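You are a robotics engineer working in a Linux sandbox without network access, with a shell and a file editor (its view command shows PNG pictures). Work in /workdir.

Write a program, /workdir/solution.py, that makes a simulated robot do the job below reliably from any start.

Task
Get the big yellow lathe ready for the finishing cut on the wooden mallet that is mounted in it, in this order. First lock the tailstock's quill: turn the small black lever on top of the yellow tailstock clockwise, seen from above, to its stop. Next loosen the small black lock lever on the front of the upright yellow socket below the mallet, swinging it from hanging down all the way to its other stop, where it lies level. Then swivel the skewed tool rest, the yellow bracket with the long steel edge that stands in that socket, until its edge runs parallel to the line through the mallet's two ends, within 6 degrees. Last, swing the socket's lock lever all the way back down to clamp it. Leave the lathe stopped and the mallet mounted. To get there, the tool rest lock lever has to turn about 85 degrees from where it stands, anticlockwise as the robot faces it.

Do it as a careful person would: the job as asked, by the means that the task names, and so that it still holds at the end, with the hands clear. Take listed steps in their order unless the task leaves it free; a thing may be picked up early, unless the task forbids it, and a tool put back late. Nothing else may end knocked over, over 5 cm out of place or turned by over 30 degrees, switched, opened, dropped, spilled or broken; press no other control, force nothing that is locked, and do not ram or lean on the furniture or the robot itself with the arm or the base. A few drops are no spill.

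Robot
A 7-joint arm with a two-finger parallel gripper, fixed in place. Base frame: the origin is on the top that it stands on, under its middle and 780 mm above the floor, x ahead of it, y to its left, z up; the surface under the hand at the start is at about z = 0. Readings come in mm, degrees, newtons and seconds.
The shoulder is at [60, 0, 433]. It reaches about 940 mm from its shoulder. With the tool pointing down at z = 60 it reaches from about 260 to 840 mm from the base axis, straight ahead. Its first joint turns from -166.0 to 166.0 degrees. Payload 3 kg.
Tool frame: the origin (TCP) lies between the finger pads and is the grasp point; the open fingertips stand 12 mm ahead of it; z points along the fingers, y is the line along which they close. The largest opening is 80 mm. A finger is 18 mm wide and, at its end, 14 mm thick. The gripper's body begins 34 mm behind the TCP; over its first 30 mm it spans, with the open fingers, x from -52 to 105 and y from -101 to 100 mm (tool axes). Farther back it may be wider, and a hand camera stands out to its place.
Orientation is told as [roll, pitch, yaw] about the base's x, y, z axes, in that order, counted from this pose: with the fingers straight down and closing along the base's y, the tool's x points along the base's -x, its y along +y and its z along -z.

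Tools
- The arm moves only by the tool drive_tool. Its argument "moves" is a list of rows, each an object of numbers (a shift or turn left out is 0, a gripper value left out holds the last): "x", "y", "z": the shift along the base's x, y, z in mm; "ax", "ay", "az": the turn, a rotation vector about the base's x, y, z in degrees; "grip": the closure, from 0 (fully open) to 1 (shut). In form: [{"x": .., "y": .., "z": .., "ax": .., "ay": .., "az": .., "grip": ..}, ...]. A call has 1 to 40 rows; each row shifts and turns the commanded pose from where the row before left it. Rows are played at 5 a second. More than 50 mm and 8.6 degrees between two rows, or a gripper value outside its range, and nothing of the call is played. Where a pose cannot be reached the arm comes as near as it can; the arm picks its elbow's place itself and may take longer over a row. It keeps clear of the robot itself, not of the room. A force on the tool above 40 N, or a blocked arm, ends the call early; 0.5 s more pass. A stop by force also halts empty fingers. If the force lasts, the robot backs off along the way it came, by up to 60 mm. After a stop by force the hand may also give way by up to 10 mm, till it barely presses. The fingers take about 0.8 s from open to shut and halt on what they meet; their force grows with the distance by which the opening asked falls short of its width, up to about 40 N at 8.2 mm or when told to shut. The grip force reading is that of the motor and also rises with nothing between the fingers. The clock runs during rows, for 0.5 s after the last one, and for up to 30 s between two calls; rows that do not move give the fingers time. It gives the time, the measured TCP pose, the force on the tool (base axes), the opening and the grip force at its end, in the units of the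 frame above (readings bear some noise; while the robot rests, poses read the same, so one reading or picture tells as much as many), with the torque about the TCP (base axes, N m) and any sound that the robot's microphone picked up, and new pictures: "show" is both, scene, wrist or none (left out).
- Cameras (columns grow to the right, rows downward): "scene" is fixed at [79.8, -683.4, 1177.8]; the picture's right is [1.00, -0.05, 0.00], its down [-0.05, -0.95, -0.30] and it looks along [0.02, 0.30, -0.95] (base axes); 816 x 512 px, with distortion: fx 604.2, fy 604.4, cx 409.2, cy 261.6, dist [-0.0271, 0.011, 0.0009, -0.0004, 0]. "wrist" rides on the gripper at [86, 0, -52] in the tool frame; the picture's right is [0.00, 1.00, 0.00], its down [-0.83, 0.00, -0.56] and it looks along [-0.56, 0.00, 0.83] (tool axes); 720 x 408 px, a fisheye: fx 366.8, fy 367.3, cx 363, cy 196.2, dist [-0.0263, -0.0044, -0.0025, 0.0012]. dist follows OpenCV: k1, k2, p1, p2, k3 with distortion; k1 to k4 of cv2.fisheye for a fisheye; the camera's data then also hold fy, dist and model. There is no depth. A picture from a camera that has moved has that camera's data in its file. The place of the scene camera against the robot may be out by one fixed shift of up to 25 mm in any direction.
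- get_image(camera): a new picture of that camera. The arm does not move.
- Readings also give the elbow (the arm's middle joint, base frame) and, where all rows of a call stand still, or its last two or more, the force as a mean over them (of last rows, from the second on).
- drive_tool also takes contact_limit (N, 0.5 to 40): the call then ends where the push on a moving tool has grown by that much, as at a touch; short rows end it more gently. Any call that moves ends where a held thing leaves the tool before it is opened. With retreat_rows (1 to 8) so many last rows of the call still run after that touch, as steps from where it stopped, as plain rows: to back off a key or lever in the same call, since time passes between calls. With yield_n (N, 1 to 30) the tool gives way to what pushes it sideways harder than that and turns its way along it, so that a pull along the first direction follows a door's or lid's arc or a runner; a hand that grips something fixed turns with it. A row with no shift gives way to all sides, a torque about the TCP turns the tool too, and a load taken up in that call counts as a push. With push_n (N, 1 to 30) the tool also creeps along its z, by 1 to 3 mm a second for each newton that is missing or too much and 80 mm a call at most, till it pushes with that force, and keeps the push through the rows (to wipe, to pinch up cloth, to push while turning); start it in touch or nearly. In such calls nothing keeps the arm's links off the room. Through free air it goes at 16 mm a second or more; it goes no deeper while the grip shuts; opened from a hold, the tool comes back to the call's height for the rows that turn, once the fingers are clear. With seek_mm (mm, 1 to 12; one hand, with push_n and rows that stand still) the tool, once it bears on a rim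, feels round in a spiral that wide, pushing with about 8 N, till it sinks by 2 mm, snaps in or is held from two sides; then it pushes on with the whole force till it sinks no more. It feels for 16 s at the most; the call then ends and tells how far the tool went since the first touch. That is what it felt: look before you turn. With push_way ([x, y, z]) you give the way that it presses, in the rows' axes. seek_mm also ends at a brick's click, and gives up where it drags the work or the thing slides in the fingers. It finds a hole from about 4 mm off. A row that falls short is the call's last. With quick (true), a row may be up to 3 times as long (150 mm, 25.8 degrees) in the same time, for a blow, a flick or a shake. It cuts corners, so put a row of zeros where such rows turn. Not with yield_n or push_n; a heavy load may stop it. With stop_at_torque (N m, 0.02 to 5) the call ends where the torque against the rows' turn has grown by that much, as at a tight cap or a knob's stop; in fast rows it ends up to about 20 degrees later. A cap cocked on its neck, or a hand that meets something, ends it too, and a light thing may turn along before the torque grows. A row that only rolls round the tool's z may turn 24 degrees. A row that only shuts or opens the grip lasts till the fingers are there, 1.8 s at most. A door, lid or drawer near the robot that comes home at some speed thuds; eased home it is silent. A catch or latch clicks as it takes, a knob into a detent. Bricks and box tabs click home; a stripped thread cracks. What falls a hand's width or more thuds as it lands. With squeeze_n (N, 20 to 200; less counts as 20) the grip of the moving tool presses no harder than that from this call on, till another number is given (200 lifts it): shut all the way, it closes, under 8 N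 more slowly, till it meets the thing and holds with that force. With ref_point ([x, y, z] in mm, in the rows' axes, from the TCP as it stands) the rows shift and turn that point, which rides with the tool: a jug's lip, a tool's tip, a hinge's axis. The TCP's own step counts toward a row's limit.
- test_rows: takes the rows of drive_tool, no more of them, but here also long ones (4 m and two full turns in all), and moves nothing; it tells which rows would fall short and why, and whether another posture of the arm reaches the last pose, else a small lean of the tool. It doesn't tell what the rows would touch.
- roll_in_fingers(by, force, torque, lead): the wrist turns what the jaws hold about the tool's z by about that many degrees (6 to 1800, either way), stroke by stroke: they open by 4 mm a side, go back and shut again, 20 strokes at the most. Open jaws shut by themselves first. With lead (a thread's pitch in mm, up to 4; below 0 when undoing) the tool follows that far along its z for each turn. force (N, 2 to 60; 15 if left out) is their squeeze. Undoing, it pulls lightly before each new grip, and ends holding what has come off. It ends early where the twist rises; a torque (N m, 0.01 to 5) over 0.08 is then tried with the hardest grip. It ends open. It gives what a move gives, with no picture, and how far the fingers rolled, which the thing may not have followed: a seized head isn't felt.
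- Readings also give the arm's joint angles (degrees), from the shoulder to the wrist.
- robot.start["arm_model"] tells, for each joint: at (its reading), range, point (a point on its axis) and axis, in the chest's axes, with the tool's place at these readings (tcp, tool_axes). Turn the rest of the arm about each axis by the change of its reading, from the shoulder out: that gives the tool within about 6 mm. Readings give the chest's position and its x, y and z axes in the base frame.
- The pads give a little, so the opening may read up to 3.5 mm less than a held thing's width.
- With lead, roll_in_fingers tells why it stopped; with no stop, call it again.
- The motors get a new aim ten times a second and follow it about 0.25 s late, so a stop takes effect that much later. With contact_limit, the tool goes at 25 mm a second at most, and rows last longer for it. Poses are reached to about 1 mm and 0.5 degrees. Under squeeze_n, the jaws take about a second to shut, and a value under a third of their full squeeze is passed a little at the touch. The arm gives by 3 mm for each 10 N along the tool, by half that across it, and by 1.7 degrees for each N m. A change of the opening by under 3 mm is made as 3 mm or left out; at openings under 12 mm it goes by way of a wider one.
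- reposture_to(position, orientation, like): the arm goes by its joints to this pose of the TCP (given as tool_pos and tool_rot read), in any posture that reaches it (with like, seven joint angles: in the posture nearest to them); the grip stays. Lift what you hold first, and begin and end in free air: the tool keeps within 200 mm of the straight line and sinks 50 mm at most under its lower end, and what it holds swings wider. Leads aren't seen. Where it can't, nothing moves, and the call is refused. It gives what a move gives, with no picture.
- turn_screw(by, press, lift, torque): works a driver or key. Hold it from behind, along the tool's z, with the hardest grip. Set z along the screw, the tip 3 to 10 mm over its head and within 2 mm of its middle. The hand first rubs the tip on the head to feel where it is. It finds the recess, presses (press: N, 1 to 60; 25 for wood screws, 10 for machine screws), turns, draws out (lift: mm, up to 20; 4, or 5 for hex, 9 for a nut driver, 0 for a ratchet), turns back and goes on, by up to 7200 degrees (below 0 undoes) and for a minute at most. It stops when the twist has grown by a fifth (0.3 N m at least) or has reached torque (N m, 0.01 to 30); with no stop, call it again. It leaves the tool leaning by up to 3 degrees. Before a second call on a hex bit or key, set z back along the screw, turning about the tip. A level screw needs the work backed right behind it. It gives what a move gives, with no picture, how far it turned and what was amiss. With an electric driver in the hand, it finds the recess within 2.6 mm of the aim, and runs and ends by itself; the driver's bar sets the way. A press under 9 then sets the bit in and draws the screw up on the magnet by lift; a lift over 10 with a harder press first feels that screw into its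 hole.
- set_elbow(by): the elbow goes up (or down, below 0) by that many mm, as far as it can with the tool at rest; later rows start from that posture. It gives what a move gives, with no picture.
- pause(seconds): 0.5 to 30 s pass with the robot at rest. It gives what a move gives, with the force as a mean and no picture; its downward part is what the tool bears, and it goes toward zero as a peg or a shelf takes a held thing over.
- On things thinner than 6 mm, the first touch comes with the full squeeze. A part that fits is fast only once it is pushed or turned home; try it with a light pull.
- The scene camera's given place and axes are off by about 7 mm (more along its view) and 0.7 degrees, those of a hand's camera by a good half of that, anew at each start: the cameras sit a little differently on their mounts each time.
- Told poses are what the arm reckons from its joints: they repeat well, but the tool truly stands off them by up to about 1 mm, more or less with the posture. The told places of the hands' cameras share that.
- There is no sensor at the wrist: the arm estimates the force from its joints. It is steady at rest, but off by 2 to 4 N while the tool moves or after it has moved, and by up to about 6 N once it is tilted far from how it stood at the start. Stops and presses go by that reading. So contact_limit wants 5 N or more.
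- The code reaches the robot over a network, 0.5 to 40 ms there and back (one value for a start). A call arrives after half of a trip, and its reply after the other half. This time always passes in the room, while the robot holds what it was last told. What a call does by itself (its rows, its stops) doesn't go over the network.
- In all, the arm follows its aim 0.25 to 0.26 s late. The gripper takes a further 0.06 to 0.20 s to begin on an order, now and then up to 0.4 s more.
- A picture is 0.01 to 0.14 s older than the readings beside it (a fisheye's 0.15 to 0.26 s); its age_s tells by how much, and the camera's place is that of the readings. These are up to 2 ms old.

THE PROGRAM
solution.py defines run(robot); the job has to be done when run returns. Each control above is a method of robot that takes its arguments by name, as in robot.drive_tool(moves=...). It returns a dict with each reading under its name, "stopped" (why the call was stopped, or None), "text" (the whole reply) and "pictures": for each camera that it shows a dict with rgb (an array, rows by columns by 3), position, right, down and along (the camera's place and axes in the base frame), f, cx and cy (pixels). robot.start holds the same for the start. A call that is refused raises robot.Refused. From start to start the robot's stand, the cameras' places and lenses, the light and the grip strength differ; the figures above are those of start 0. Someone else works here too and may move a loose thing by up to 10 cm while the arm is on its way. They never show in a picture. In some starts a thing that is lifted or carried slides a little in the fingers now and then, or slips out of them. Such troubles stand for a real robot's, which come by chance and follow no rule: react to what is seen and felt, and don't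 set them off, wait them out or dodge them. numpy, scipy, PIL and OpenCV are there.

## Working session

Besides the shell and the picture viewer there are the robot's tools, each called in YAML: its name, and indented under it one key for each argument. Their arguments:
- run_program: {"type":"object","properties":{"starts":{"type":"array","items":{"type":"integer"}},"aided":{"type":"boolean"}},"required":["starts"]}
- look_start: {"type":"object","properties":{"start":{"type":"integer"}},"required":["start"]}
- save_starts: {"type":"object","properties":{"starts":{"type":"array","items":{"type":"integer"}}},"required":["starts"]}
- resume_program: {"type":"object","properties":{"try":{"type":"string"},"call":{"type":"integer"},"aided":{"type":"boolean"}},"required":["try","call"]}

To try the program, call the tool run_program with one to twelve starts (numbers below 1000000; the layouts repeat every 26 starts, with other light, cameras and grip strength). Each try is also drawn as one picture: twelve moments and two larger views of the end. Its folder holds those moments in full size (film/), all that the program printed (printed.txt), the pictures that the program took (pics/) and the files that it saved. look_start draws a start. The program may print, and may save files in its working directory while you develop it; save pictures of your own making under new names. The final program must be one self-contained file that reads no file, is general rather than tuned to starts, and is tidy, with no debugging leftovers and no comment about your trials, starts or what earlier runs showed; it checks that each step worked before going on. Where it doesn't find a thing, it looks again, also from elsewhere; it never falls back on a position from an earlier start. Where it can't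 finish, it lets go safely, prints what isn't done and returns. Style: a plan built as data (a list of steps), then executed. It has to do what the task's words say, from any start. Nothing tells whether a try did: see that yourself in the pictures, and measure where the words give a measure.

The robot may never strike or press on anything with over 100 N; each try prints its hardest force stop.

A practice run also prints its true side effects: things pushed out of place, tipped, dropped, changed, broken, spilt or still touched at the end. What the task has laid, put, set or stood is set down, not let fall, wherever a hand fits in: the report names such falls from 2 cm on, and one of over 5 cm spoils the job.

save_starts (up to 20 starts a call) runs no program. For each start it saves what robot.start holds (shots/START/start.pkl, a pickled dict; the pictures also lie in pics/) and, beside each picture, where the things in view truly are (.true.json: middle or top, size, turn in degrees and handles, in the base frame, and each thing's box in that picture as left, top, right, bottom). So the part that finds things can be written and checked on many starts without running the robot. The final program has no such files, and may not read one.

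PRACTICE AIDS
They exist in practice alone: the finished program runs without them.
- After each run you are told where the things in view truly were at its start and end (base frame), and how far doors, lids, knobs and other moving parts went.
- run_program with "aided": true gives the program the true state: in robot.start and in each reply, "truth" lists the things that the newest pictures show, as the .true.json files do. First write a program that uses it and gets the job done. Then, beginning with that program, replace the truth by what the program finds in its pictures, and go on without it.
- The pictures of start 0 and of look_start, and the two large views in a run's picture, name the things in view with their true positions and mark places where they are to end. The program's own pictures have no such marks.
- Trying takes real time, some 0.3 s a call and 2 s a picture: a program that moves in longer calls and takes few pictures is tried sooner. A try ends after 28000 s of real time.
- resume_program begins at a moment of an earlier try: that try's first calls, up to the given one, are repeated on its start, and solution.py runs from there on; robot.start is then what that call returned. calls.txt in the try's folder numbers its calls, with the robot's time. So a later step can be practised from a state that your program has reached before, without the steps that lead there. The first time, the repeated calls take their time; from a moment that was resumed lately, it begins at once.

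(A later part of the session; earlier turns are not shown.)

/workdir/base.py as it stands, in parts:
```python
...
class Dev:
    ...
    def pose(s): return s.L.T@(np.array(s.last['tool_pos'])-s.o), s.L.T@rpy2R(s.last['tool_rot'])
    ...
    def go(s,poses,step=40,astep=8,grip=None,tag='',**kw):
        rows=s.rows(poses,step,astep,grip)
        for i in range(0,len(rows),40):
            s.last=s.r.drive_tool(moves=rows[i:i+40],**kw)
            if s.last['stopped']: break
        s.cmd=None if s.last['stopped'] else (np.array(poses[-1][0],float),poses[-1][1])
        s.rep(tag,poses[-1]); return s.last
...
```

```bash
cd /workdir; head -36 runs/016_start13/log.txt | cut -c1-150; echo; sed -n 10,24p runs/016_start1/log.txt | cut -c1-150; echo; cat runs/016_start23/log.txt | cut -c1-130 | tail -n +19
```

```text
MOVE 13.6 [204.8, 451.7, 559.3] lag 1.4 F 2.2 [42, -11, 29, 109, 2, 90, -19] {} 
PIC 0
FIT open gripper 1 204.2 452.5 551.0 -92.1 0.3 0.52
FIT mallet 1 151.4 396.4 0.0 -178.0 -2.34 0.27
MOVE 22.5 [417.2, 515.1, 495.1] lag 0.3 F 3.0 [35, 13, 23, 93, -5, 75, -31] {} 
PIC 1
FIT quill lever 2 433.9 512.8 421.5 179.66 -13.97 0.74
MOVE 26.5 [417.3, 514.9, 494.2] lag 0.8 F 2.7 [35, 13, 23, 93, -5, 75, -31] {} 
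PIC 2
FIT quill lever 1 433.9 512.8 421.0 179.66 -13.87 0.7
MOVE 29.1 [392.2, 489.5, 481.3] lag 0.4 F 2.9 [34, 6, 23, 104, -2, 71, -32] {} 
MOVE 32.0 [392.0, 490.2, 420.7] lag 0.9 F 1.8 [34, 9, 23, 110, -4, 62, -31] {'contact_limit': 10} 
MOVE 35.7 [408.2, 544.8, 421.4] lag 9.4 F 0.7 [37, 19, 23, 96, -8, 67, -26] {'contact_limit': 25} stopped in row 12: the force on the tool
MOVE 36.8 [397.8, 544.0, 481.0] lag 0.7 F 3.6 [37, 16, 24, 91, -7, 74, -27] {} 
MOVE 37.8 [437.0, 514.1, 507.1] lag 0.6 F 4.8 [34, 15, 23, 89, -6, 77, -32] {} 
PIC 3
FIT quill lever 1 433.9 512.8 420.9 179.66 -85.78 0.62
MOVE 40.4 [398.7, 545.2, 480.9] lag 0.7 F 0.6 [37, 17, 24, 91, -7, 74, -27] {} 
MOVE 43.4 [398.8, 545.6, 420.9] lag 0.6 F 2.6 [37, 18, 24, 97, -8, 66, -26] {'contact_limit': 10} 
MOVE 44.5 [408.3, 553.5, 422.2] lag 1.5 F 6.9 [38, 21, 24, 94, -9, 68, -26] {'contact_limit': 25} 
MOVE 45.2 [410.5, 555.0, 422.1] lag 1.3 F 5.3 [38, 21, 24, 94, -9, 68, -26] {'contact_limit': 20} 
MOVE 46.0 [411.3, 555.4, 422.6] lag 3.0 F 10.0 [38, 21, 24, 93, -9, 68, -26] {'contact_limit': 20} 
MOVE 46.7 [414.3, 557.3, 422.8] lag 2.3 F 8.4 [38, 22, 23, 92, -9, 68, -26] {'contact_limit': 20} 
MOVE 47.4 [415.1, 557.7, 422.9] lag 3.8 F 12.5 [38, 22, 23, 92, -9, 68, -27] {'contact_limit': 20} 
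MOVE 48.1 [415.2, 557.7, 422.9] lag 6.1 F 19.5 [38, 22, 23, 92, -9, 68, -27] {'contact_limit': 20} 
MOVE 49.2 [408.1, 552.5, 481.6] lag 0.7 F 4.6 [38, 19, 24, 88, -8, 75, -27] {} 
MOVE 50.2 [436.8, 514.0, 507.0] lag 0.7 F 4.2 [34, 15, 23, 89, -6, 77, -32] {} 
PIC 4
FIT quill lever 1 433.9 512.8 420.9 179.66 -95.06 0.6
MOVE 55.1 [281.2, 285.2, 260.2] lag 0.6 F 0.8 [42, 0, -14, 155, 68, 67, -139] {} 
PIC 5
FIT socket lever 2 151.4 390.7 213.8 179.66 -2.83 0.57
MOVE 58.9 [281.0, 285.2, 260.2] lag 0.5 F 0.8 [42, 0, -14, 155, 68, 67, -139] {} 
PIC 6
FIT socket lever 1 151.4 390.7 213.8 179.66 -2.19 0.68
MOVE 61.5 [187.3, 311.3, 184.9] lag 0.6 F 1.5 [49, 10, -5, 160, 90, 60, -154] {} 

FIT quill lever 1 93.0 -705.0 420.7 44.53 -13.8 0.72
MOVE 28.2 [106.5, -659.5, 480.3] lag 0.6 F 3.9 [-79, 19, -9, 86, 3, 75, -42] {} 
MOVE 31.1 [105.8, -659.2, 420.5] lag 0.7 F 3.2 [-78, 20, -9, 93, 3, 67, -42] {'contact_limit': 10} 
MOVE 34.8 [131.8, -709.9, 421.8] lag 10.5 F 2.1 [-78, 31, -9, 76, 5, 73, -40] {'contact_limit': 25} stopped in row 12: the force on the tool
MOVE 35.9 [141.6, -702.4, 479.8] lag 1.1 F 4.2 [-77, 30, -9, 70, 4, 81, -40] {} 
MOVE 36.9 [90.0, -706.6, 506.4] lag 0.9 F 4.3 [-81, 30, -10, 65, 5, 85, -45] {} 
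PIC 3
FIT quill lever 1 93.0 -705.0 421.2 44.53 -87.87 0.53
MOVE 39.5 [141.5, -704.7, 480.0] lag 0.9 F 4.9 [-77, 30, -9, 69, 5, 81, -40] {} 
MOVE 42.5 [140.7, -705.0, 419.6] lag 1.0 F 2.5 [-76, 31, -10, 77, 5, 73, -41] {'contact_limit': 10} 
MOVE 43.5 [139.9, -716.2, 420.5] lag 0.9 F 0.6 [-77, 33, -9, 73, 5, 74, -41] {'contact_limit': 25} 
MOVE 44.2 [139.6, -717.7, 421.0] lag 2.0 F 6.0 [-77, 34, -9, 72, 5, 75, -41] {'contact_limit': 20} 
MOVE 44.9 [138.8, -720.0, 421.2] lag 2.1 F 6.3 [-77, 34, -10, 72, 5, 75, -41] {'contact_limit': 20} 
MOVE 45.6 [138.0, -722.7, 421.6] lag 2.1 F 4.3 [-77, 35, -10, 70, 6, 75, -41] {'contact_limit': 20} 
MOVE 46.4 [138.9, -723.8, 421.9] lag 4.2 F 13.7 [-77, 35, -9, 70, 6, 76, -41] {'contact_limit': 20} 

MOVE 37.4 [513.7, -316.0, 494.8] lag 0.2 F 1.0 [-15, -2, -20, 111, 0, 70, -34] {} 
PIC 3
FIT quill lever 1 515.3 -332.4 418.3 89.8 -94.15 0.55
MOVE 42.2 [285.2, -180.2, 259.5] lag 1.2 F 1.0 [4, -49, -91, 171, 7, 40, -103] {} 
PIC 4
FIT socket lever 2 391.1 -49.7 214.0 89.8 -4.66 0.6
MOVE 45.8 [285.1, -180.2, 259.5] lag 1.1 F 0.9 [4, -49, -91, 171, 7, 40, -103] {} 
PIC 5
FIT socket lever 1 391.1 -49.7 214.1 89.8 -1.48 0.71
MOVE 48.7 [313.4, -85.8, 184.1] lag 1.5 F 1.7 [40, -41, -103, 174, 62, 22, -148] {} 
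MOVE 50.8 [339.5, -63.6, 164.7] lag 1.2 F 1.3 [51, -56, -109, 170, 69, 7, -157] {'contact_limit': 10} 
MOVE 51.9 [338.0, -102.0, 163.8] lag 6.3 F 18.6 [51, -45, -112, 167, 62, 19, -150] {} 
MOVE 53.7 [337.6, -130.0, 184.7] lag 1.2 F 7.2 [46, -38, -106, 166, 58, 27, -143] {'contact_limit': 25} 
MOVE 54.5 [337.7, -131.0, 186.4] lag 1.5 F 7.3 [45, -37, -106, 166, 58, 27, -143] {'contact_limit': 20} 
MOVE 55.2 [338.2, -131.4, 188.9] lag 1.4 F 7.8 [45, -37, -105, 167, 58, 28, -143] {'contact_limit': 20} 
MOVE 55.9 [338.0, -131.9, 190.8] lag 1.8 F 7.4 [44, -37, -104, 167, 58, 28, -142] {'contact_limit': 20} 
MOVE 56.6 [337.9, -132.3, 191.3] lag 3.6 F 16.9 [44, -37, -104, 167, 58, 27, -143] {'contact_limit': 20} 
MOVE 57.7 [312.7, -151.8, 203.2] lag 1.0 F 1.1 [35, -29, -100, 167, 54, 37, -140] {} 
MOVE 58.6 [284.5, -179.9, 259.5] lag 0.7 F 2.3 [0, -26, -73, 168, 43, 50, -129] {} 
PIC 6
FIT socket lever 1 391.1 -49.7 213.8 89.8 90.18 0.71
MOVE 63.4 [440.2, -100.8, 560.2] lag 0.8 F 1.4 [-35, -25, 18, 122, 4, 91, -20] {} 
PIC 7
FIT mallet 1 389.5 -50.2 0.0 89.8 0.97 0.38
FIT tool rest 1 392.7 -49.7 214.0 89.8 19.2 0.73
MOVE 66.7 [337.0, 50.5, 448.8] lag 0.5 F 1.8 [-19, -57, 25, 158, 21, 77, -10] {} 
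MOVE 71.4 [336.4, 50.0, 343.9] lag 0.5 F 1.8 [-17, -50, 32, 170, 28, 58, -11] {'contact_limit': 10} 
MOVE 74.1 [392.4, 50.3, 344.3] lag 0.9 F 2.5 [-23, -36, 34, 162, 25, 52, -10] {'contact_limit': 12} 
MOVE 75.6 [377.0, 51.2, 463.8] lag 0.7 F 1.4 [-23, -49, 27, 152, 20, 75, -10] {} 
MOVE 77.3 [440.6, -101.4, 560.0] lag 1.4 F 1.9 [-35, -25, 17, 122, 4, 91, -20] {} 
PIC 8
FIT mallet 1 389.2 -50.8 0.0 89.8 0.98 0.38
FIT tool rest 1 391.5 -49.7 214.0 89.8 1.79 0.68
MOVE 82.2 [285.0, -179.3, 259.4] lag 1.4 F 1.7 [0, -25, -73, 168, 44, 51, -129] {} 
PIC 9
FIT socket lever 1 391.1 -49.7 213.9 89.8 90.06 0.71
MOVE 84.4 [319.7, -150.3, 253.0] lag 1.1 F 2.3 [10, -26, -74, 170, 53, 44, -132] {} 
MOVE 86.5 [346.8, -128.5, 232.5] lag 1.5 F 1.9 [30, -25, -84, 168, 66, 39, -139] {'contact_limit': 10} 
MOVE 90.4 [345.9, -113.2, 160.4] lag 1.1 F 7.9 [58, -39, -115, 164, 69, 26, -154] {'contact_limit': 25} 
MOVE 91.2 [345.7, -111.4, 158.8] lag 1.3 F 8.1 [59, -40, -115, 164, 70, 26, -154] {'contact_limit': 20} 
MOVE 91.9 [345.7, -109.1, 158.0] lag 1.5 F 8.7 [59, -40, -115, 164, 70, 25, -155] {'contact_limit': 20} 
MOVE 92.6 [345.8, -107.0, 157.4] lag 2.0 F 9.3 [59, -40, -115, 164, 71, 24, -155] {'contact_limit': 20} 
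MOVE 93.3 [345.6, -105.2, 156.5] lag 2.5 F 11.8 [59, -41, -116, 164, 71, 24, -156] {'contact_limit': 20} 
MOVE 94.0 [345.8, -104.1, 156.2] lag 4.0 F 18.4 [59, -41, -116, 164, 70, 24, -155] {'contact_limit': 20} 
MOVE 95.2 [319.1, -133.9, 179.8] lag 0.8 F 1.8 [48, -30, -111, 166, 63, 35, -149] {} 
MOVE 96.3 [285.1, -179.9, 260.0] lag 1.0 F 1.5 [-3, -22, -69, 168, 47, 53, -132] {} 
PIC 10
FIT socket lever 1 391.1 -49.7 214.2 89.8 -1.28 0.7
MOVE 101.0 [439.6, -99.7, 561.1] lag 1.5 F 0.7 [-37, -26, 19, 122, 5, 91, -21] {} 
PIC 11
FIT mallet 1 389.3 -50.6 0.0 89.8 0.94 0.37
FIT tool rest 1 391.4 -49.7 214.0 89.8 1.79 0.68
```

```bash
cd /workdir; sed -n 10,18p runs/016_start13/calls.txt | cut -c1-300; cat > ex6.py <<'E'
def run(robot):
    D=Dev(robot); D.rep=lambda *a:None
    c=D.L.T@(np.array([433.9,512.8,421.5])-D.o); V=D.pose()[1]
    def Q(a): return c+[48*np.cos(np.radians(a)),48*np.sin(np.radians(a)),0],V
    def tr(): return [t['now'] for t in D.last['truth'] if t['name'] in('quill lock lever',)]
    D.go([Q(a) for a in np.linspace(29,-59,13)[1:8]],contact_limit=25)
    for a in np.arange(-25,-70,-3):
        D.go([Q(a)],contact_limit=25); print(a,tr(),D.L.T@D.last['ft_force'],D.pose()[0]-Q(a)[0],D.last['stopped'] or '')
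    print(D.last['text'][:600])
    D.go([Q(a+15)])
E
cat base.py ex6.py > solution.py
```

```text
10 26.5 s drive_tool
11 27.5 s pause
12 27.5 s get_image
13 27.7 s test_rows
14 29.1 s drive_tool
15 29.1 s test_rows
16 32.0 s drive_tool
17 35.7 s drive_tool
18 36.8 s drive_tool
```

```bash
cd /workdir; ls; wc main.py; cat main.py
```

```text
aik.py
base.py
cam.py
devhook.py
ex1.py
ex2.py
ex3.py
ex4.py
ex5.py
ex6.py
fit.py
geo.py
kin.py
main.py
mont.py
opt.py
opt2.py
par.json
pics
runs
shapes.py
shots
show.py
solution.py
start0
t_c.py
t_f.py
t_g.py
t_h.py
t_i.py
t_j.py
t_k.py
t_k2.py
t_p.py
tab.py
v
vis.py
  595  3210 27541 main.py
"""Gets the lathe ready for the finishing cut.

The lathe is found by its colours and each part is then placed by fitting its outline to the hand camera's
pictures. The levers are pushed round with a finger until they are felt to stop, and the tool rest is nudged
parallel to the mallet. Every step is checked in a new picture.

Lathe axes: x along the spindle toward the headstock, y out of the front, z up, with the origin under the
socket. Lengths are in mm, angles in degrees, forces in N.
"""
import itertools
from dataclasses import dataclass
from typing import Callable

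import cv2
import numpy as np
from scipy.ndimage import map_coordinates, maximum_filter
from scipy.optimize import minimize
from scipy.spatial.transform import Rotation

X, Y, Z = np.eye(3)


class Trouble(Exception):
    """A step did not go as it should."""


# ---------------------------------------------------------------- geometry

def unit(vector):
    vector = np.asarray(vector, float)
    return vector / np.linalg.norm(vector, axis=-1, keepdims=True)


def turn(vector):
    return Rotation.from_rotvec(vector, degrees=True).as_matrix()


class Frame:
    """A place with its axes as columns; a @ b is b, given in a, told in a's parent."""

    def __init__(self, origin=(0, 0, 0), axes=np.eye(3)):
        self.origin, self.axes = np.array(origin, float), axes

    def __matmul__(self, other):
        return Frame(self.outward(other.origin), self.axes @ other.axes)

    def inverse(self):
        return Frame(-self.origin @ self.axes, self.axes.T)

    def outward(self, points):
        return self.origin + points @ self.axes.T

    def inward(self, points):
        return (points - self.origin) @ self.axes

    def step_to(self, other):
        """The shift and the rotation vector that lead to the other frame."""
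        return other.origin - self.origin, Rotation.from_matrix(other.axes @ self.axes.T).as_rotvec(degrees=True)


def grip_axes(tilt=0, yaw=0, roll=0):
    """Tool axes: fingers down and camera in front, then tilted toward the lathe, yawed and rolled."""
    return turn(yaw * Z) @ turn(-tilt * X) @ np.column_stack([Y, X, -Z]) @ turn(roll * Z)


# ---------------------------------------------------------------- pictures and outlines

class View:
    """A picture with its camera's pose, split into brightness, yellowness and yellow paint as against wood."""

    def __init__(self, picture, correction=Frame()):
        self.lens = picture
        told = Frame(picture["position"], np.column_stack([picture[key] for key in ("right", "down", "along")]))
        self.camera = correction @ told
        red, green, blue = np.moveaxis(np.log(picture["rgb"].astype(np.float32) + 10), -1, 0)
        self.maps = {"light": (red + green + blue) / 3,
                     "yellow": (red + green) / 2 - blue,
                     "paint": 2.5 * green - 1.5 * red - blue}
        self.blurred = {}

    def project(self, points):
        x, y, z = np.moveaxis(self.camera.inward(points), -1, 0)
        k = self.lens["dist"]
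        if self.lens["model"] == "fisheye":
            radius = np.hypot(x, y) + 1e-9
            angle = np.arctan2(radius, z)
            scale = angle * np.polyval([k[3], k[2], k[1], k[0], 1], np.minimum(angle, 1.3) ** 2) / radius
            a, b = x * scale, y * scale
        else:
            x, y = x / np.maximum(z, 1), y / np.maximum(z, 1)
            square = np.minimum(x * x + y * y, 2)
            scale = np.polyval([k[4], k[1], k[0], 1], square)
            a = x * scale + 2 * k[2] * x * y + k[3] * (square + 2 * x * x)
            b = y * scale + 2 * k[3] * x * y + k[2] * (square + 2 * y * y)
        return np.stack([self.lens["f"] * a + self.lens["cx"], self.lens["fy"] * b + self.lens["cy"]], -1)

    def sample(self, channel, pixels, blur):
        if (channel, blur) not in self.blurred:
            self.blurred[channel, blur] = cv2.GaussianBlur(self.maps[channel], (0, 0), blur)
        return map_coordinates(self.blurred[channel, blur], [pixels[..., 1], pixels[..., 0]], order=1, cval=np.nan)

    def evidence(self, colour, points, normals, reach):
        """From -1 to 1 for each point: does the colour end there, going outward along the normal?"""
        channel, contrast, signed = colour
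        pixels = self.project(points)
        across = reach * unit(self.project(points + normals) - pixels)
        change = self.sample(channel, pixels - across, reach / 2) - self.sample(channel, pixels + across, reach / 2)
        strength = np.tanh(np.nan_to_num(change) / contrast)
        return strength if signed else np.abs(strength)


class Edge:
    """A straight border of a colour."""

    def __init__(self, start, end, normal, colour, spacing):
        self.points = np.linspace(start, end, int(np.linalg.norm(np.subtract(end, start)) / spacing) + 2)
        self.normals = np.broadcast_to(unit(normal), self.points.shape)
        self.colour = colour

    def outline(self, eye):
        return self.points, self.normals


class Turned:
    """A round part, given by its profile of (length along the axis, radius)."""

    def __init__(self, origin, axis, profile, colour, spacing):
        self.origin, self.axis, self.colour = np.array(origin, float), unit(axis), colour
        self.across = np.linalg.svd(self.axis[None])[2][1:]
        profile = np.array(profile, float)
        sides = np.diff(profile, axis=0)
        normals = unit(sides[:, ::-1] * [-1, 1])
        rings, rims = [], []
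        for i, (corner, side) in enumerate(zip(profile, sides)):
            if side[0] > 0:
                count = int(np.hypot(*side) / spacing) + 1
                rings += [(*(corner + side * (j + 0.5) / count), *normals[i]) for j in range(count)]
            if i and normals[i, 0] > normals[i - 1, 0]:
                bearings = np.arange(0, 2 * np.pi, spacing / corner[1])
                rims += [(*corner, *normals[i - 1], *normals[i], bearing) for bearing in bearings]
        self.rings, self.rims = np.reshape(rings, (-1, 4)), np.reshape(rims, (-1, 7))

    def outline(self, eye):
        """The points, with their normals, where the line of sight grazes a side or a rim."""
        height, offset = (eye - self.origin) @ self.axis, self.across @ (eye - self.origin)
        bearing, distance = np.arctan2(offset[1], offset[0]), np.hypot(*offset)
        rings, rims = self.rings, self.rims
        cos = (rings[:, 1] + (rings[:, 0] - height) * rings[:, 2] / rings[:, 3]) / distance
        rings, swing = rings[np.abs(cos) < 1], np.arccos(cos[np.abs(cos) < 1])
        sight = [height, 0] - rims[:, :2] + np.outer(distance * np.cos(rims[:, 6] - bearing), [0, 1])
        before, after = (sight * rims[:, 2:4]).sum(1), (sight * rims[:, 4:6]).sum(1)
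        grazing = unit(rims[:, 2:4] * np.abs(after)[:, None] + rims[:, 4:6] * np.abs(before)[:, None])
        spots = np.vstack([np.column_stack([rings, bearing + swing]),
                           np.column_stack([rings, bearing - swing]),
                           np.column_stack([rims[:, :2], grazing, rims[:, 6]])[before * after < 0]])
        out = np.column_stack([np.cos(spots[:, 4]), np.sin(spots[:, 4])]) @ self.across
        points = self.origin + spots[:, :1] * self.axis + spots[:, 1:2] * out
        return points, spots[:, 2:3] * self.axis + spots[:, 3:4] * out


@dataclass
class Model:
    """Outlines that stand still and outlines that turn about an axis through the model's origin."""
    name: str
    axis: np.ndarray
    angles: np.ndarray
    least_score: float
    still: list
    turning: list

    def outlines(self, eye, angle):
        for parts, axes in ((self.still, np.eye(3)), (self.turning, turn(angle * self.axis))):
            for part in parts:
                points, normals = part.outline(eye @ axes)
                yield part.colour, points @ axes.T, normals @ axes.T

    def scores(self, views, frame, shifts, angle, reach):
        return np.hstack([
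            view.evidence(colour, frame.outward(points + shifts[:, None]), normals @ frame.axes.T, reach)
            for view in views
            for colour, points, normals in self.outlines(frame.inward(view.camera.origin) - shifts.mean(0), angle)
        ]).mean(1)

    def fit(self, views, frame, span, step, reach=4.0):
        """The frame, shifted by about the span at most, and the angle at which the views show the model."""
        ticks = [np.arange(-(size // step), size // step + 1) * step for size in span]
        shifts = np.array(list(itertools.product(*ticks)), float)
        scores = np.array([self.scores(views, frame, shifts, angle, reach) for angle in self.angles])
        angle_index, shift_index = np.unravel_index(scores.argmax(), scores.shape)
        best = np.append(shifts[shift_index], self.angles[angle_index])
        free = np.append(np.array(span) > 0, True)

        def cost(values, reach):
            best[free] = values
            return -self.scores(views, frame, best[None, :3], best[3], reach)[0]

        for reach in (reach, 1.5):
            simplex = best[free] + np.vstack([np.zeros(free.sum()), np.eye(free.sum())])
            result = minimize(cost, best[free], (reach,), "Nelder-Mead",
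                              options={"initial_simplex": simplex, "xatol": 0.05, "fatol": 1e-3})
            best[free] = result.x
        if -result.fun < self.least_score:
            raise Trouble(f"the {self.name} is not seen clearly")
        return frame @ Frame(best[:3]), best[3]


# ---------------------------------------------------------------- what the lathe and the fingers look like

YELLOW, GREY = ("yellow", 0.3, True), ("yellow", -0.4, True)
BLACK, SHINY = ("light", -0.5, True), ("light", 0.5, False)

SPINDLE = np.array([0, -107.6, 350])
QUILL_PIVOT = Frame((-284, -123.6, 418))
SOCKET_PIVOT = Frame((0, 0, 215))

MALLET = Model("mallet", Z, np.arange(-4, 4.1, 1), 0.15, [], [
    Turned(SPINDLE, X, [(-136, 0), (-136, 16), (-127, 26.5), (10, 28), (24, 44), (45, 52.5), (166, 54),
                        (178, 44), (178, 0)], YELLOW, 6),
    Turned(SPINDLE, X, [(-400, 30), (-231, 30), (-231, 0)], YELLOW, 6),
    Turned(SPINDLE, X, [(-225, 15), (-160, 15)], SHINY, 6)])
QUILL_LEVER = Model("quill lever", Z, np.arange(-105, 6, 5), 0.35, [
    Turned((0, 0, 0), Z, [(-27, 0), (-27, 9.8), (-2, 9.8), (-2, 0)], BLACK, 2)], [
    Turned((0, 0, -9.5), (1, 0, 0.35), [(12, 8), (40, 6), (44, 7.6), (53, 7.6), (57, 5), (57, 0)], BLACK, 2)])
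SOCKET_LEVER = Model("socket lever", Y, np.arange(-6, 97, 6), 0.3, [
    Turned((0, 0, 0), Z, [(-83, 0), (-83, 29), (22, 29)], YELLOW, 4),
    Turned((0, 0, 0), Y, [(32, 0), (32, 6.5), (44, 6.5), (47, 8.5), (67, 8.5), (67, 0)], BLACK, 2)], [
    Turned((0, 61, 0), (0, 0.14, -1), [(12, 8), (39, 6.3)], BLACK, 2),
    Turned((0, 61, 0), (0, 0.14, -1), [(42, 7.2), (53, 7.2), (55.5, 5), (55.5, 0)], GREY, 2)])
TOOL_REST = Model("tool rest", Z, np.arange(-30, 31, 1), 0.4, [], [
    Edge((-165, -19, 129), (155, -19, 129), (0, -1, 1), YELLOW, 5),
    Turned((0, -28, 133), X, [(-172, 4), (164, 4)], SHINY, 10)])

FINGER_EDGES = [(40, 9.5, 48.5, 9.5, BLACK), (49.3, 8.5, 49.3, -5, BLACK), (47.5, -6.3, 40.5, -13.3, BLACK),
                (50, 9.5, 53.5, 9.5, SHINY), (54.3, 8.5, 54.3, -5, SHINY), (56.2, -6.5, 63, -17, SHINY)]
FINGERS = Model("open gripper", unit((-0.56, 0, 0.83)), np.zeros(1), 0.3, [], [
    Edge((9, side * y0, z0), (9, side * y1, z1), (0, side * (z0 - z1), y1 - y0), colour, 1)
    for side in (1, -1) for y0, z0, y1, z1, colour in FINGER_EDGES])

PAINT, PALE_PAINT, WOOD, STEEL = (0.8, 0.55), (0.6, 0.35), (0.4, 0.1), (0.05, 0.0)
TOP_VIEW = [
    (PAINT, [(-435, -90), (-375, -20), (-230, -20), (-228, -90)]),
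    (STEEL, [(-330, -78), (-320, -35), (-250, -35), (-250, -78)]),
    (PALE_PAINT, [(-435, -80), (-228, -80), (-228, -140), (-435, -140)]),
    (PAINT, [(-145, -85), (-15, 20), (50, 22), (155, 50), (0, -14)]),
    (PAINT, [(170, -10), (266, -10), (266, -195), (200, -160)]),
    (STEEL, [(185, -85), (250, -85), (250, -135), (185, -135)]),
    (WOOD, [(-135, -86), (10, -84), (35, -57), (185, -55), (185, -165), (35, -167), (10, -140), (-135, -142)]),
]
TOP_VIEW_BOX = np.array([[-462, -238], [266, 56]])
SEARCH_BOX = np.array([[-560, -770], [560, -175]])
CELL = 7.0
HEADINGS = np.arange(0.0, 360.0, 2.0)


def top_view_scores(view):
    """How well the lathe's colours match a picture, for each heading and place that has it facing the robot."""
    columns, rows = np.int32((TOP_VIEW_BOX[1] - TOP_VIEW_BOX[0]) / CELL)
    pattern = np.zeros((rows, columns, 2), np.float32)
    for colour, polygon in TOP_VIEW:
        cv2.fillPoly(pattern, [np.int32((polygon - TOP_VIEW_BOX[0]) / CELL * 16)], colour, shift=4)
    pattern = cv2.GaussianBlur(pattern, (0, 0), 1.0)
    ticks = np.arange(-1400, 1401, CELL)
    pixels = view.project(np.stack(np.broadcast_arrays(ticks[None, :], ticks[:, None], SPINDLE[2]), -1))
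    seen = np.stack([view.sample(channel, pixels, 2.0) for channel in ("yellow", "paint")], -1)
    seen = np.clip(np.nan_to_num(seen - np.nanpercentile(seen, 30, axis=(0, 1))), 0, PAINT)
    grain = np.random.default_rng(0).normal(0, 0.04, seen.shape)  # keeps blank areas from matching
    seen = np.float32(seen + grain)
    low, high = SEARCH_BOX + TOP_VIEW_BOX
    size = tuple(np.int32((high - low) / CELL))
    scores = []
    for heading in HEADINGS:
        axes = turn(heading * Z)[:2, :2]
        warp = np.column_stack([axes, (axes @ low - ticks[0]) / CELL])
        strip = cv2.warpAffine(seen, warp, size, flags=cv2.INTER_LINEAR | cv2.WARP_INVERSE_MAP)
        scores.append(cv2.matchTemplate(strip, pattern, cv2.TM_CCOEFF_NORMED))
    return np.maximum(scores, 0)


def spot_lathe(wrist, scene=None):
    """The lathe's frame, roughly. The scene camera's place is less sure, so its match may lie a little aside."""
    scores = top_view_scores(wrist)
    if scene is not None:
        scores = np.hypot(scores, maximum_filter(top_view_scores(scene), (3, 5, 5)))
    if scores.max() < 0.45:
        raise Trouble("the lathe is not seen")
    heading, row, column = np.unravel_index(scores.argmax(), scores.shape)
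    return Frame(axes=turn(HEADINGS[heading] * Z)) @ Frame((*(SEARCH_BOX[0] + CELL * np.array([column, row])), 0))


# ---------------------------------------------------------------- the hand

OPEN, SHUT = 0.0, 1.0


class Hand:
    """Moves the tool through poses in the base frame and takes the hand camera's pictures."""

    def __init__(self, robot):
        self.robot = robot
        self.reading = robot.start
        self.aim = self.pose
        self.mount_error = Frame()

    @property
    def pose(self):
        axes = Rotation.from_euler("xyz", self.reading["tool_rot"], degrees=True).as_matrix()
        return Frame(self.reading["tool_pos"], axes @ np.diag([-1.0, 1.0, -1.0]))

    @property
    def force(self):
        return np.array(self.reading["ft_force"], float)

    def rows(self, poses):
        rows = []
        for start, end in zip([self.aim, *poses], poses):
            shift, twist = start.step_to(end)
            count = int(max(np.linalg.norm(shift) / 35, np.linalg.norm(twist) / 8)) + 1
            rows += [dict(zip(("x", "y", "z", "ax", "ay", "az"), (np.append(shift, twist) / count).tolist()))] * count
        return rows

    def move(self, poses, grip, **limits):
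        """Returns whether the move ran to its end, rather than being stopped by a force."""
        rows = [{**row, "grip": grip} for row in self.rows(poses)]
        for first in range(0, len(rows), 40):
            self.reading = self.robot.drive_tool(moves=rows[first:first + 40], **limits)
            if self.reading["stopped"]:
                self.aim = self.pose
                return False
        self.aim = poses[-1]
        return True

    def travel(self, poses, grip, **limits):
        """A move through free air that has to arrive."""
        if "would fall short" in self.robot.test_rows(moves=self.rows(poses)[:40]):
            raise Trouble("the way is out of the arm's reach")
        for way, tolerance in ((poses, 2), (poses[-1:], 4)):
            if not self.move(way, grip, **limits):
                raise Trouble("the hand met something on its way")
            shift, twist = self.pose.step_to(poses[-1])
            if max(np.linalg.norm(shift), np.linalg.norm(twist)) < tolerance:
                return
            self.aim = self.pose
        raise Trouble("the hand did not arrive")

    def picture(self, camera="wrist"):
        self.reading = self.robot.pause(seconds=0.5)
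        return self.robot.get_image(camera=camera)["pictures"][camera]

    def view(self, picture):
        """A picture taken at the present pose, with the camera's place corrected."""
        return View(picture, self.pose @ self.mount_error.inverse() @ self.pose.inverse())

    def calibrate(self, picture):
        """Learns how the camera sits on its mount from where it sees the open fingers."""
        seen, roll = FINGERS.fit([View(picture)], self.pose, (12, 12, 12), 1.5)
        self.mount_error = self.pose.inverse() @ seen @ Frame(axes=turn(roll * FINGERS.axis))


# ---------------------------------------------------------------- the work

OVERVIEW = Frame((-50, -45, 560), grip_axes(-10))
QUILL_VIEW = Frame((-265, -120, 495), grip_axes())
FRONT_GATE = Frame((-160, 80, 460), grip_axes(0, 20))
SIDE_VIEW = Frame((-130, 110, 260), grip_axes(60, 40, 15))
BELOW_REST = 330
OTHER_SPOTS = [(0, 0, 0), (-20, 0, 12), (15, 10, 20)]
SEARCH_BEARINGS = [-45, 45, 110, -110]

STOP_FORCE = 15
LEVER_TOLERANCE = 8
REST_TOLERANCE = 3.5


@dataclass
class Lever:
    """A lever, where to look at it from, and how the hand is held to push it."""
    model: Model
    viewpoint: Frame
    hand_axes: np.ndarray
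    grip: float
    finger: np.ndarray
    stand_off: float


@dataclass
class Swing:
    """Pushing a lever to one of its stops. The finger trails the lever by an angle, on the side of its sign."""
    lever: Lever
    stop: float
    trail: float
    track: tuple
    first_stroke: float = 0

    def pose(self, angle, backed_off=0):
        """The tool's pose, in the pivot's frame, with the finger at this angle."""
        lever = self.lever
        place = turn(angle * lever.model.axis) @ self.track - lever.hand_axes @ (lever.finger + backed_off * Z)
        return Frame(place, lever.hand_axes)


QUILL = Lever(QUILL_LEVER, QUILL_VIEW, grip_axes(), SHUT, np.zeros(3), 60)
SOCKET = Lever(SOCKET_LEVER, SIDE_VIEW, SIDE_VIEW.axes, OPEN, 47 * Y, 40)
LOCK_QUILL = Swing(QUILL, stop=-95, trail=26, track=(48, 0, 0))
LOOSEN_SOCKET = Swing(SOCKET, stop=90, trail=-13, track=(0, 77, -46), first_stroke=40)
CLAMP_SOCKET = Swing(SOCKET, stop=0, trail=19, track=(0, 70, -50))


class Job:
    """What is known of the lathe so far, and the actions and checks that the plan is made of."""

    def __init__(self, robot):
        self.robot, self.hand = robot, Hand(robot)
        self.attempt = 0
        self.lathe = self.overview = None
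        self.pivots, self.angles = {}, {}
        self.stop_felt = False
        self.skew = None

    def go_to(self, pose, grip=OPEN):
        """Travels to a pose; the space under the tool rest is entered and left by way of the front."""
        low_now, low_then = self.hand.pose.origin[2] < BELOW_REST, pose.origin[2] < BELOW_REST
        way = [] if low_now == low_then else [SIDE_VIEW, FRONT_GATE] if low_now else [FRONT_GATE, SIDE_VIEW]
        self.hand.travel([self.lathe @ point for point in way] + [pose], grip)

    def look_from(self, viewpoint):
        """A new view; each further attempt at a step looks from a different spot."""
        self.go_to(self.lathe @ Frame(OTHER_SPOTS[self.attempt % len(OTHER_SPOTS)]) @ viewpoint)
        return self.hand.view(self.hand.picture())

    def find_lathe(self):
        pictures = self.robot.start["pictures"]
        if self.attempt:
            self.search_from(SEARCH_BEARINGS[self.attempt - 1])
            pictures = {camera: self.hand.picture(camera) for camera in ("wrist", "scene")}
        self.lathe = spot_lathe(View(pictures["wrist"]), View(pictures["scene"]))

    def search_from(self, bearing):
        """Swings the hand round the robot, high up and with the camera looking outward."""
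        x, y, _ = self.hand.pose.origin
        bearings = np.linspace(np.degrees(np.arctan2(y, x)), bearing, 6)
        self.hand.travel([Frame(axes=turn((b + 90) * Z)) @ Frame((0, -430, 620), grip_axes()) for b in bearings], OPEN)

    def confirm_lathe(self):
        self.go_to(self.lathe @ OVERVIEW)
        picture = self.hand.picture()
        self.hand.calibrate(picture)
        self.overview = self.hand.view(picture)
        frame, heading = MALLET.fit([self.overview], spot_lathe(self.overview), (21, 15, 0), 3)
        self.lathe = frame @ Frame(axes=turn(heading * Z))
        self.pivots = {QUILL_LEVER.name: self.lathe @ QUILL_PIVOT, SOCKET_LEVER.name: self.lathe @ SOCKET_PIVOT}

    def find_lever(self, lever):
        """Places the lever's pivot from the overview and a near view together."""
        name = lever.model.name
        views = [self.overview, self.look_from(lever.viewpoint)]
        self.pivots[name], _ = lever.model.fit(views, self.pivots[name], (12, 12, 9), 3)

    def read_lever(self, lever):
        name = lever.model.name
        _, self.angles[name] = lever.model.fit([self.look_from(lever.viewpoint)], self.pivots[name], (0, 0, 2), 2)
        return self.angles[name]

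    def swing_lever(self, swing):
        lever, hand, way = swing.lever, self.hand, -np.sign(swing.trail)
        pivot, start = self.pivots[lever.model.name], self.read_lever(lever) + swing.trail
        entry, near_stop = start - 17 * way, swing.stop + swing.trail - 10 * way
        self.stop_felt = False
        self.go_to(pivot @ swing.pose(entry, lever.stand_off), lever.grip)
        try:
            hand.travel([pivot @ swing.pose(entry)], lever.grip, contact_limit=10)
            idle_force, angle = hand.force, entry
            if swing.first_stroke and (near_stop - start) * way > swing.first_stroke:
                angle = start + swing.first_stroke * way
                self.sweep(swing, np.linspace(entry, angle, 4)[1:])
            if (near_stop - angle) * way > 0:
                self.sweep(swing, np.linspace(angle, near_stop, int(abs(near_stop - angle) / 8) + 2)[1:], contact_limit=25)
            self.stop_felt = self.feel_for_stop(swing, near_stop + 3 * way * np.arange(1, 11), idle_force)
        finally:
            self.release(swing)

    def sweep(self, swing, angles, **limits):
        pivot = self.pivots[swing.lever.model.name]
        if not self.hand.move([pivot @ swing.pose(angle) for angle in angles], swing.lever.grip, **limits):
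            raise Trouble(f"the {swing.lever.model.name} is blocked")

    def feel_for_stop(self, swing, angles, idle_force):
        """Goes on in short steps until the finger stalls and the lever pushes back."""
        hand = self.hand
        for angle in angles:
            aim, place = hand.aim.origin, hand.pose.origin
            self.sweep(swing, [angle], contact_limit=20)
            step = hand.aim.origin - aim
            progress = (hand.pose.origin - place) @ step / (step @ step)
            push = (idle_force - hand.force) @ unit(step)
            if push > (STOP_FORCE if progress < 0.6 else 1.7 * STOP_FORCE):
                return True
        return False

    def release(self, swing):
        """Backs the finger off along the lever's arc and draws it out."""
        lever, hand = swing.lever, self.hand
        pivot = self.pivots[lever.model.name]
        finger = pivot.inward(hand.pose.outward(lever.finger))
        angles = swing.stop + np.sign(swing.trail) * np.arange(-20, 140)
        places = np.array([turn(angle * lever.model.axis) @ swing.track for angle in angles])
        angle = angles[np.linalg.norm(places - finger, axis=1).argmin()] + 10 * np.sign(swing.trail)
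        hand.move([pivot @ swing.pose(angle), pivot @ swing.pose(angle, lever.stand_off)], lever.grip)

    def check_lever(self, swing):
        name = swing.lever.model.name
        miss = abs(self.read_lever(swing.lever) - swing.stop)
        if miss > LEVER_TOLERANCE:
            raise Trouble(f"the {name} is {miss:.0f} degrees from its stop")
        if not self.stop_felt:
            raise Trouble(f"the stop of the {name} was not felt")

    def read_rest(self):
        """The angle from the mallet's axis to the rest's edge, both taken from one picture."""
        view = self.look_from(OVERVIEW)
        _, mallet = MALLET.fit([view], self.lathe, (6, 6, 0), 3)
        _, edge = TOOL_REST.fit([view], self.pivots[SOCKET_LEVER.name], (0, 6, 0), 2)
        self.skew = edge - mallet
        return edge, mallet

    def square_rest(self):
        """Pushes the end of the rest that sticks out toward the mallet, with the shut fingers."""
        edge, mallet = self.read_rest()
        if abs(self.skew) < REST_TOLERANCE:
            return
        side = np.sign(self.skew)

        def touching(angle, gap=0, lift=0):
            slope = np.radians(side * angle)
            front = 9 + (114 * np.sin(slope) - 13) / np.cos(slope)
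            return self.pivots[SOCKET_LEVER.name] @ Frame((100 * side, front + gap, 130 + lift), grip_axes())

        self.go_to(touching(edge, 20, 105), SHUT)
        try:
            self.hand.travel([touching(edge, 20)], SHUT, contact_limit=10)
            if not self.hand.move([touching(mallet + side)], SHUT, contact_limit=12):
                raise Trouble("the tool rest does not swivel freely")
        finally:
            back = self.hand.pose @ Frame(15 * X)
            self.hand.move([back, back @ Frame(-120 * Z)], SHUT)

    def check_rest(self):
        self.read_rest()
        if abs(self.skew) > REST_TOLERANCE:
            raise Trouble(f"the tool rest is {abs(self.skew):.1f} degrees off parallel")

    def withdraw(self):
        if self.pivots:
            self.go_to(self.lathe @ OVERVIEW)


@dataclass
class Step:
    """Calls on the job, made in order; any that raises Trouble has the step tried again."""
    name: str
    calls: list[Callable]
    subject: tuple = ()
    attempts: int = 3


PLAN = [
    Step("find the lathe", [Job.find_lathe, Job.confirm_lathe], attempts=1 + len(SEARCH_BEARINGS)),
    Step("find the quill lever", [Job.find_lever], (QUILL,)),
    Step("lock the quill", [Job.swing_lever, Job.check_lever], (LOCK_QUILL,)),
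    Step("find the socket lever", [Job.find_lever], (SOCKET,)),
    Step("loosen the socket lever", [Job.swing_lever, Job.check_lever], (LOOSEN_SOCKET,)),
    Step("swivel the tool rest parallel to the mallet", [Job.square_rest, Job.check_rest]),
    Step("clamp the socket lever", [Job.swing_lever, Job.check_lever], (CLAMP_SOCKET,)),
    Step("see that the tool rest stayed parallel", [Job.check_rest]),
]


def carry_out(job, step):
    for job.attempt in range(step.attempts):
        try:
            for call in step.calls:
                call(job, *step.subject)
            return True
        except (Trouble, job.robot.Refused) as trouble:
            print(f"{step.name}: {trouble}")
    return False


def run(robot):
    job = Job(robot)
    for index, step in enumerate(PLAN):
        if not carry_out(job, step):
            print("Not done:", "; ".join(left.name for left in PLAN[index:]))
            carry_out(job, Step("withdraw the hand", [Job.withdraw]))
            return
    print(f"Done: quill locked, tool rest clamped {abs(job.skew):.1f} degrees off the mallet's axis.")
```

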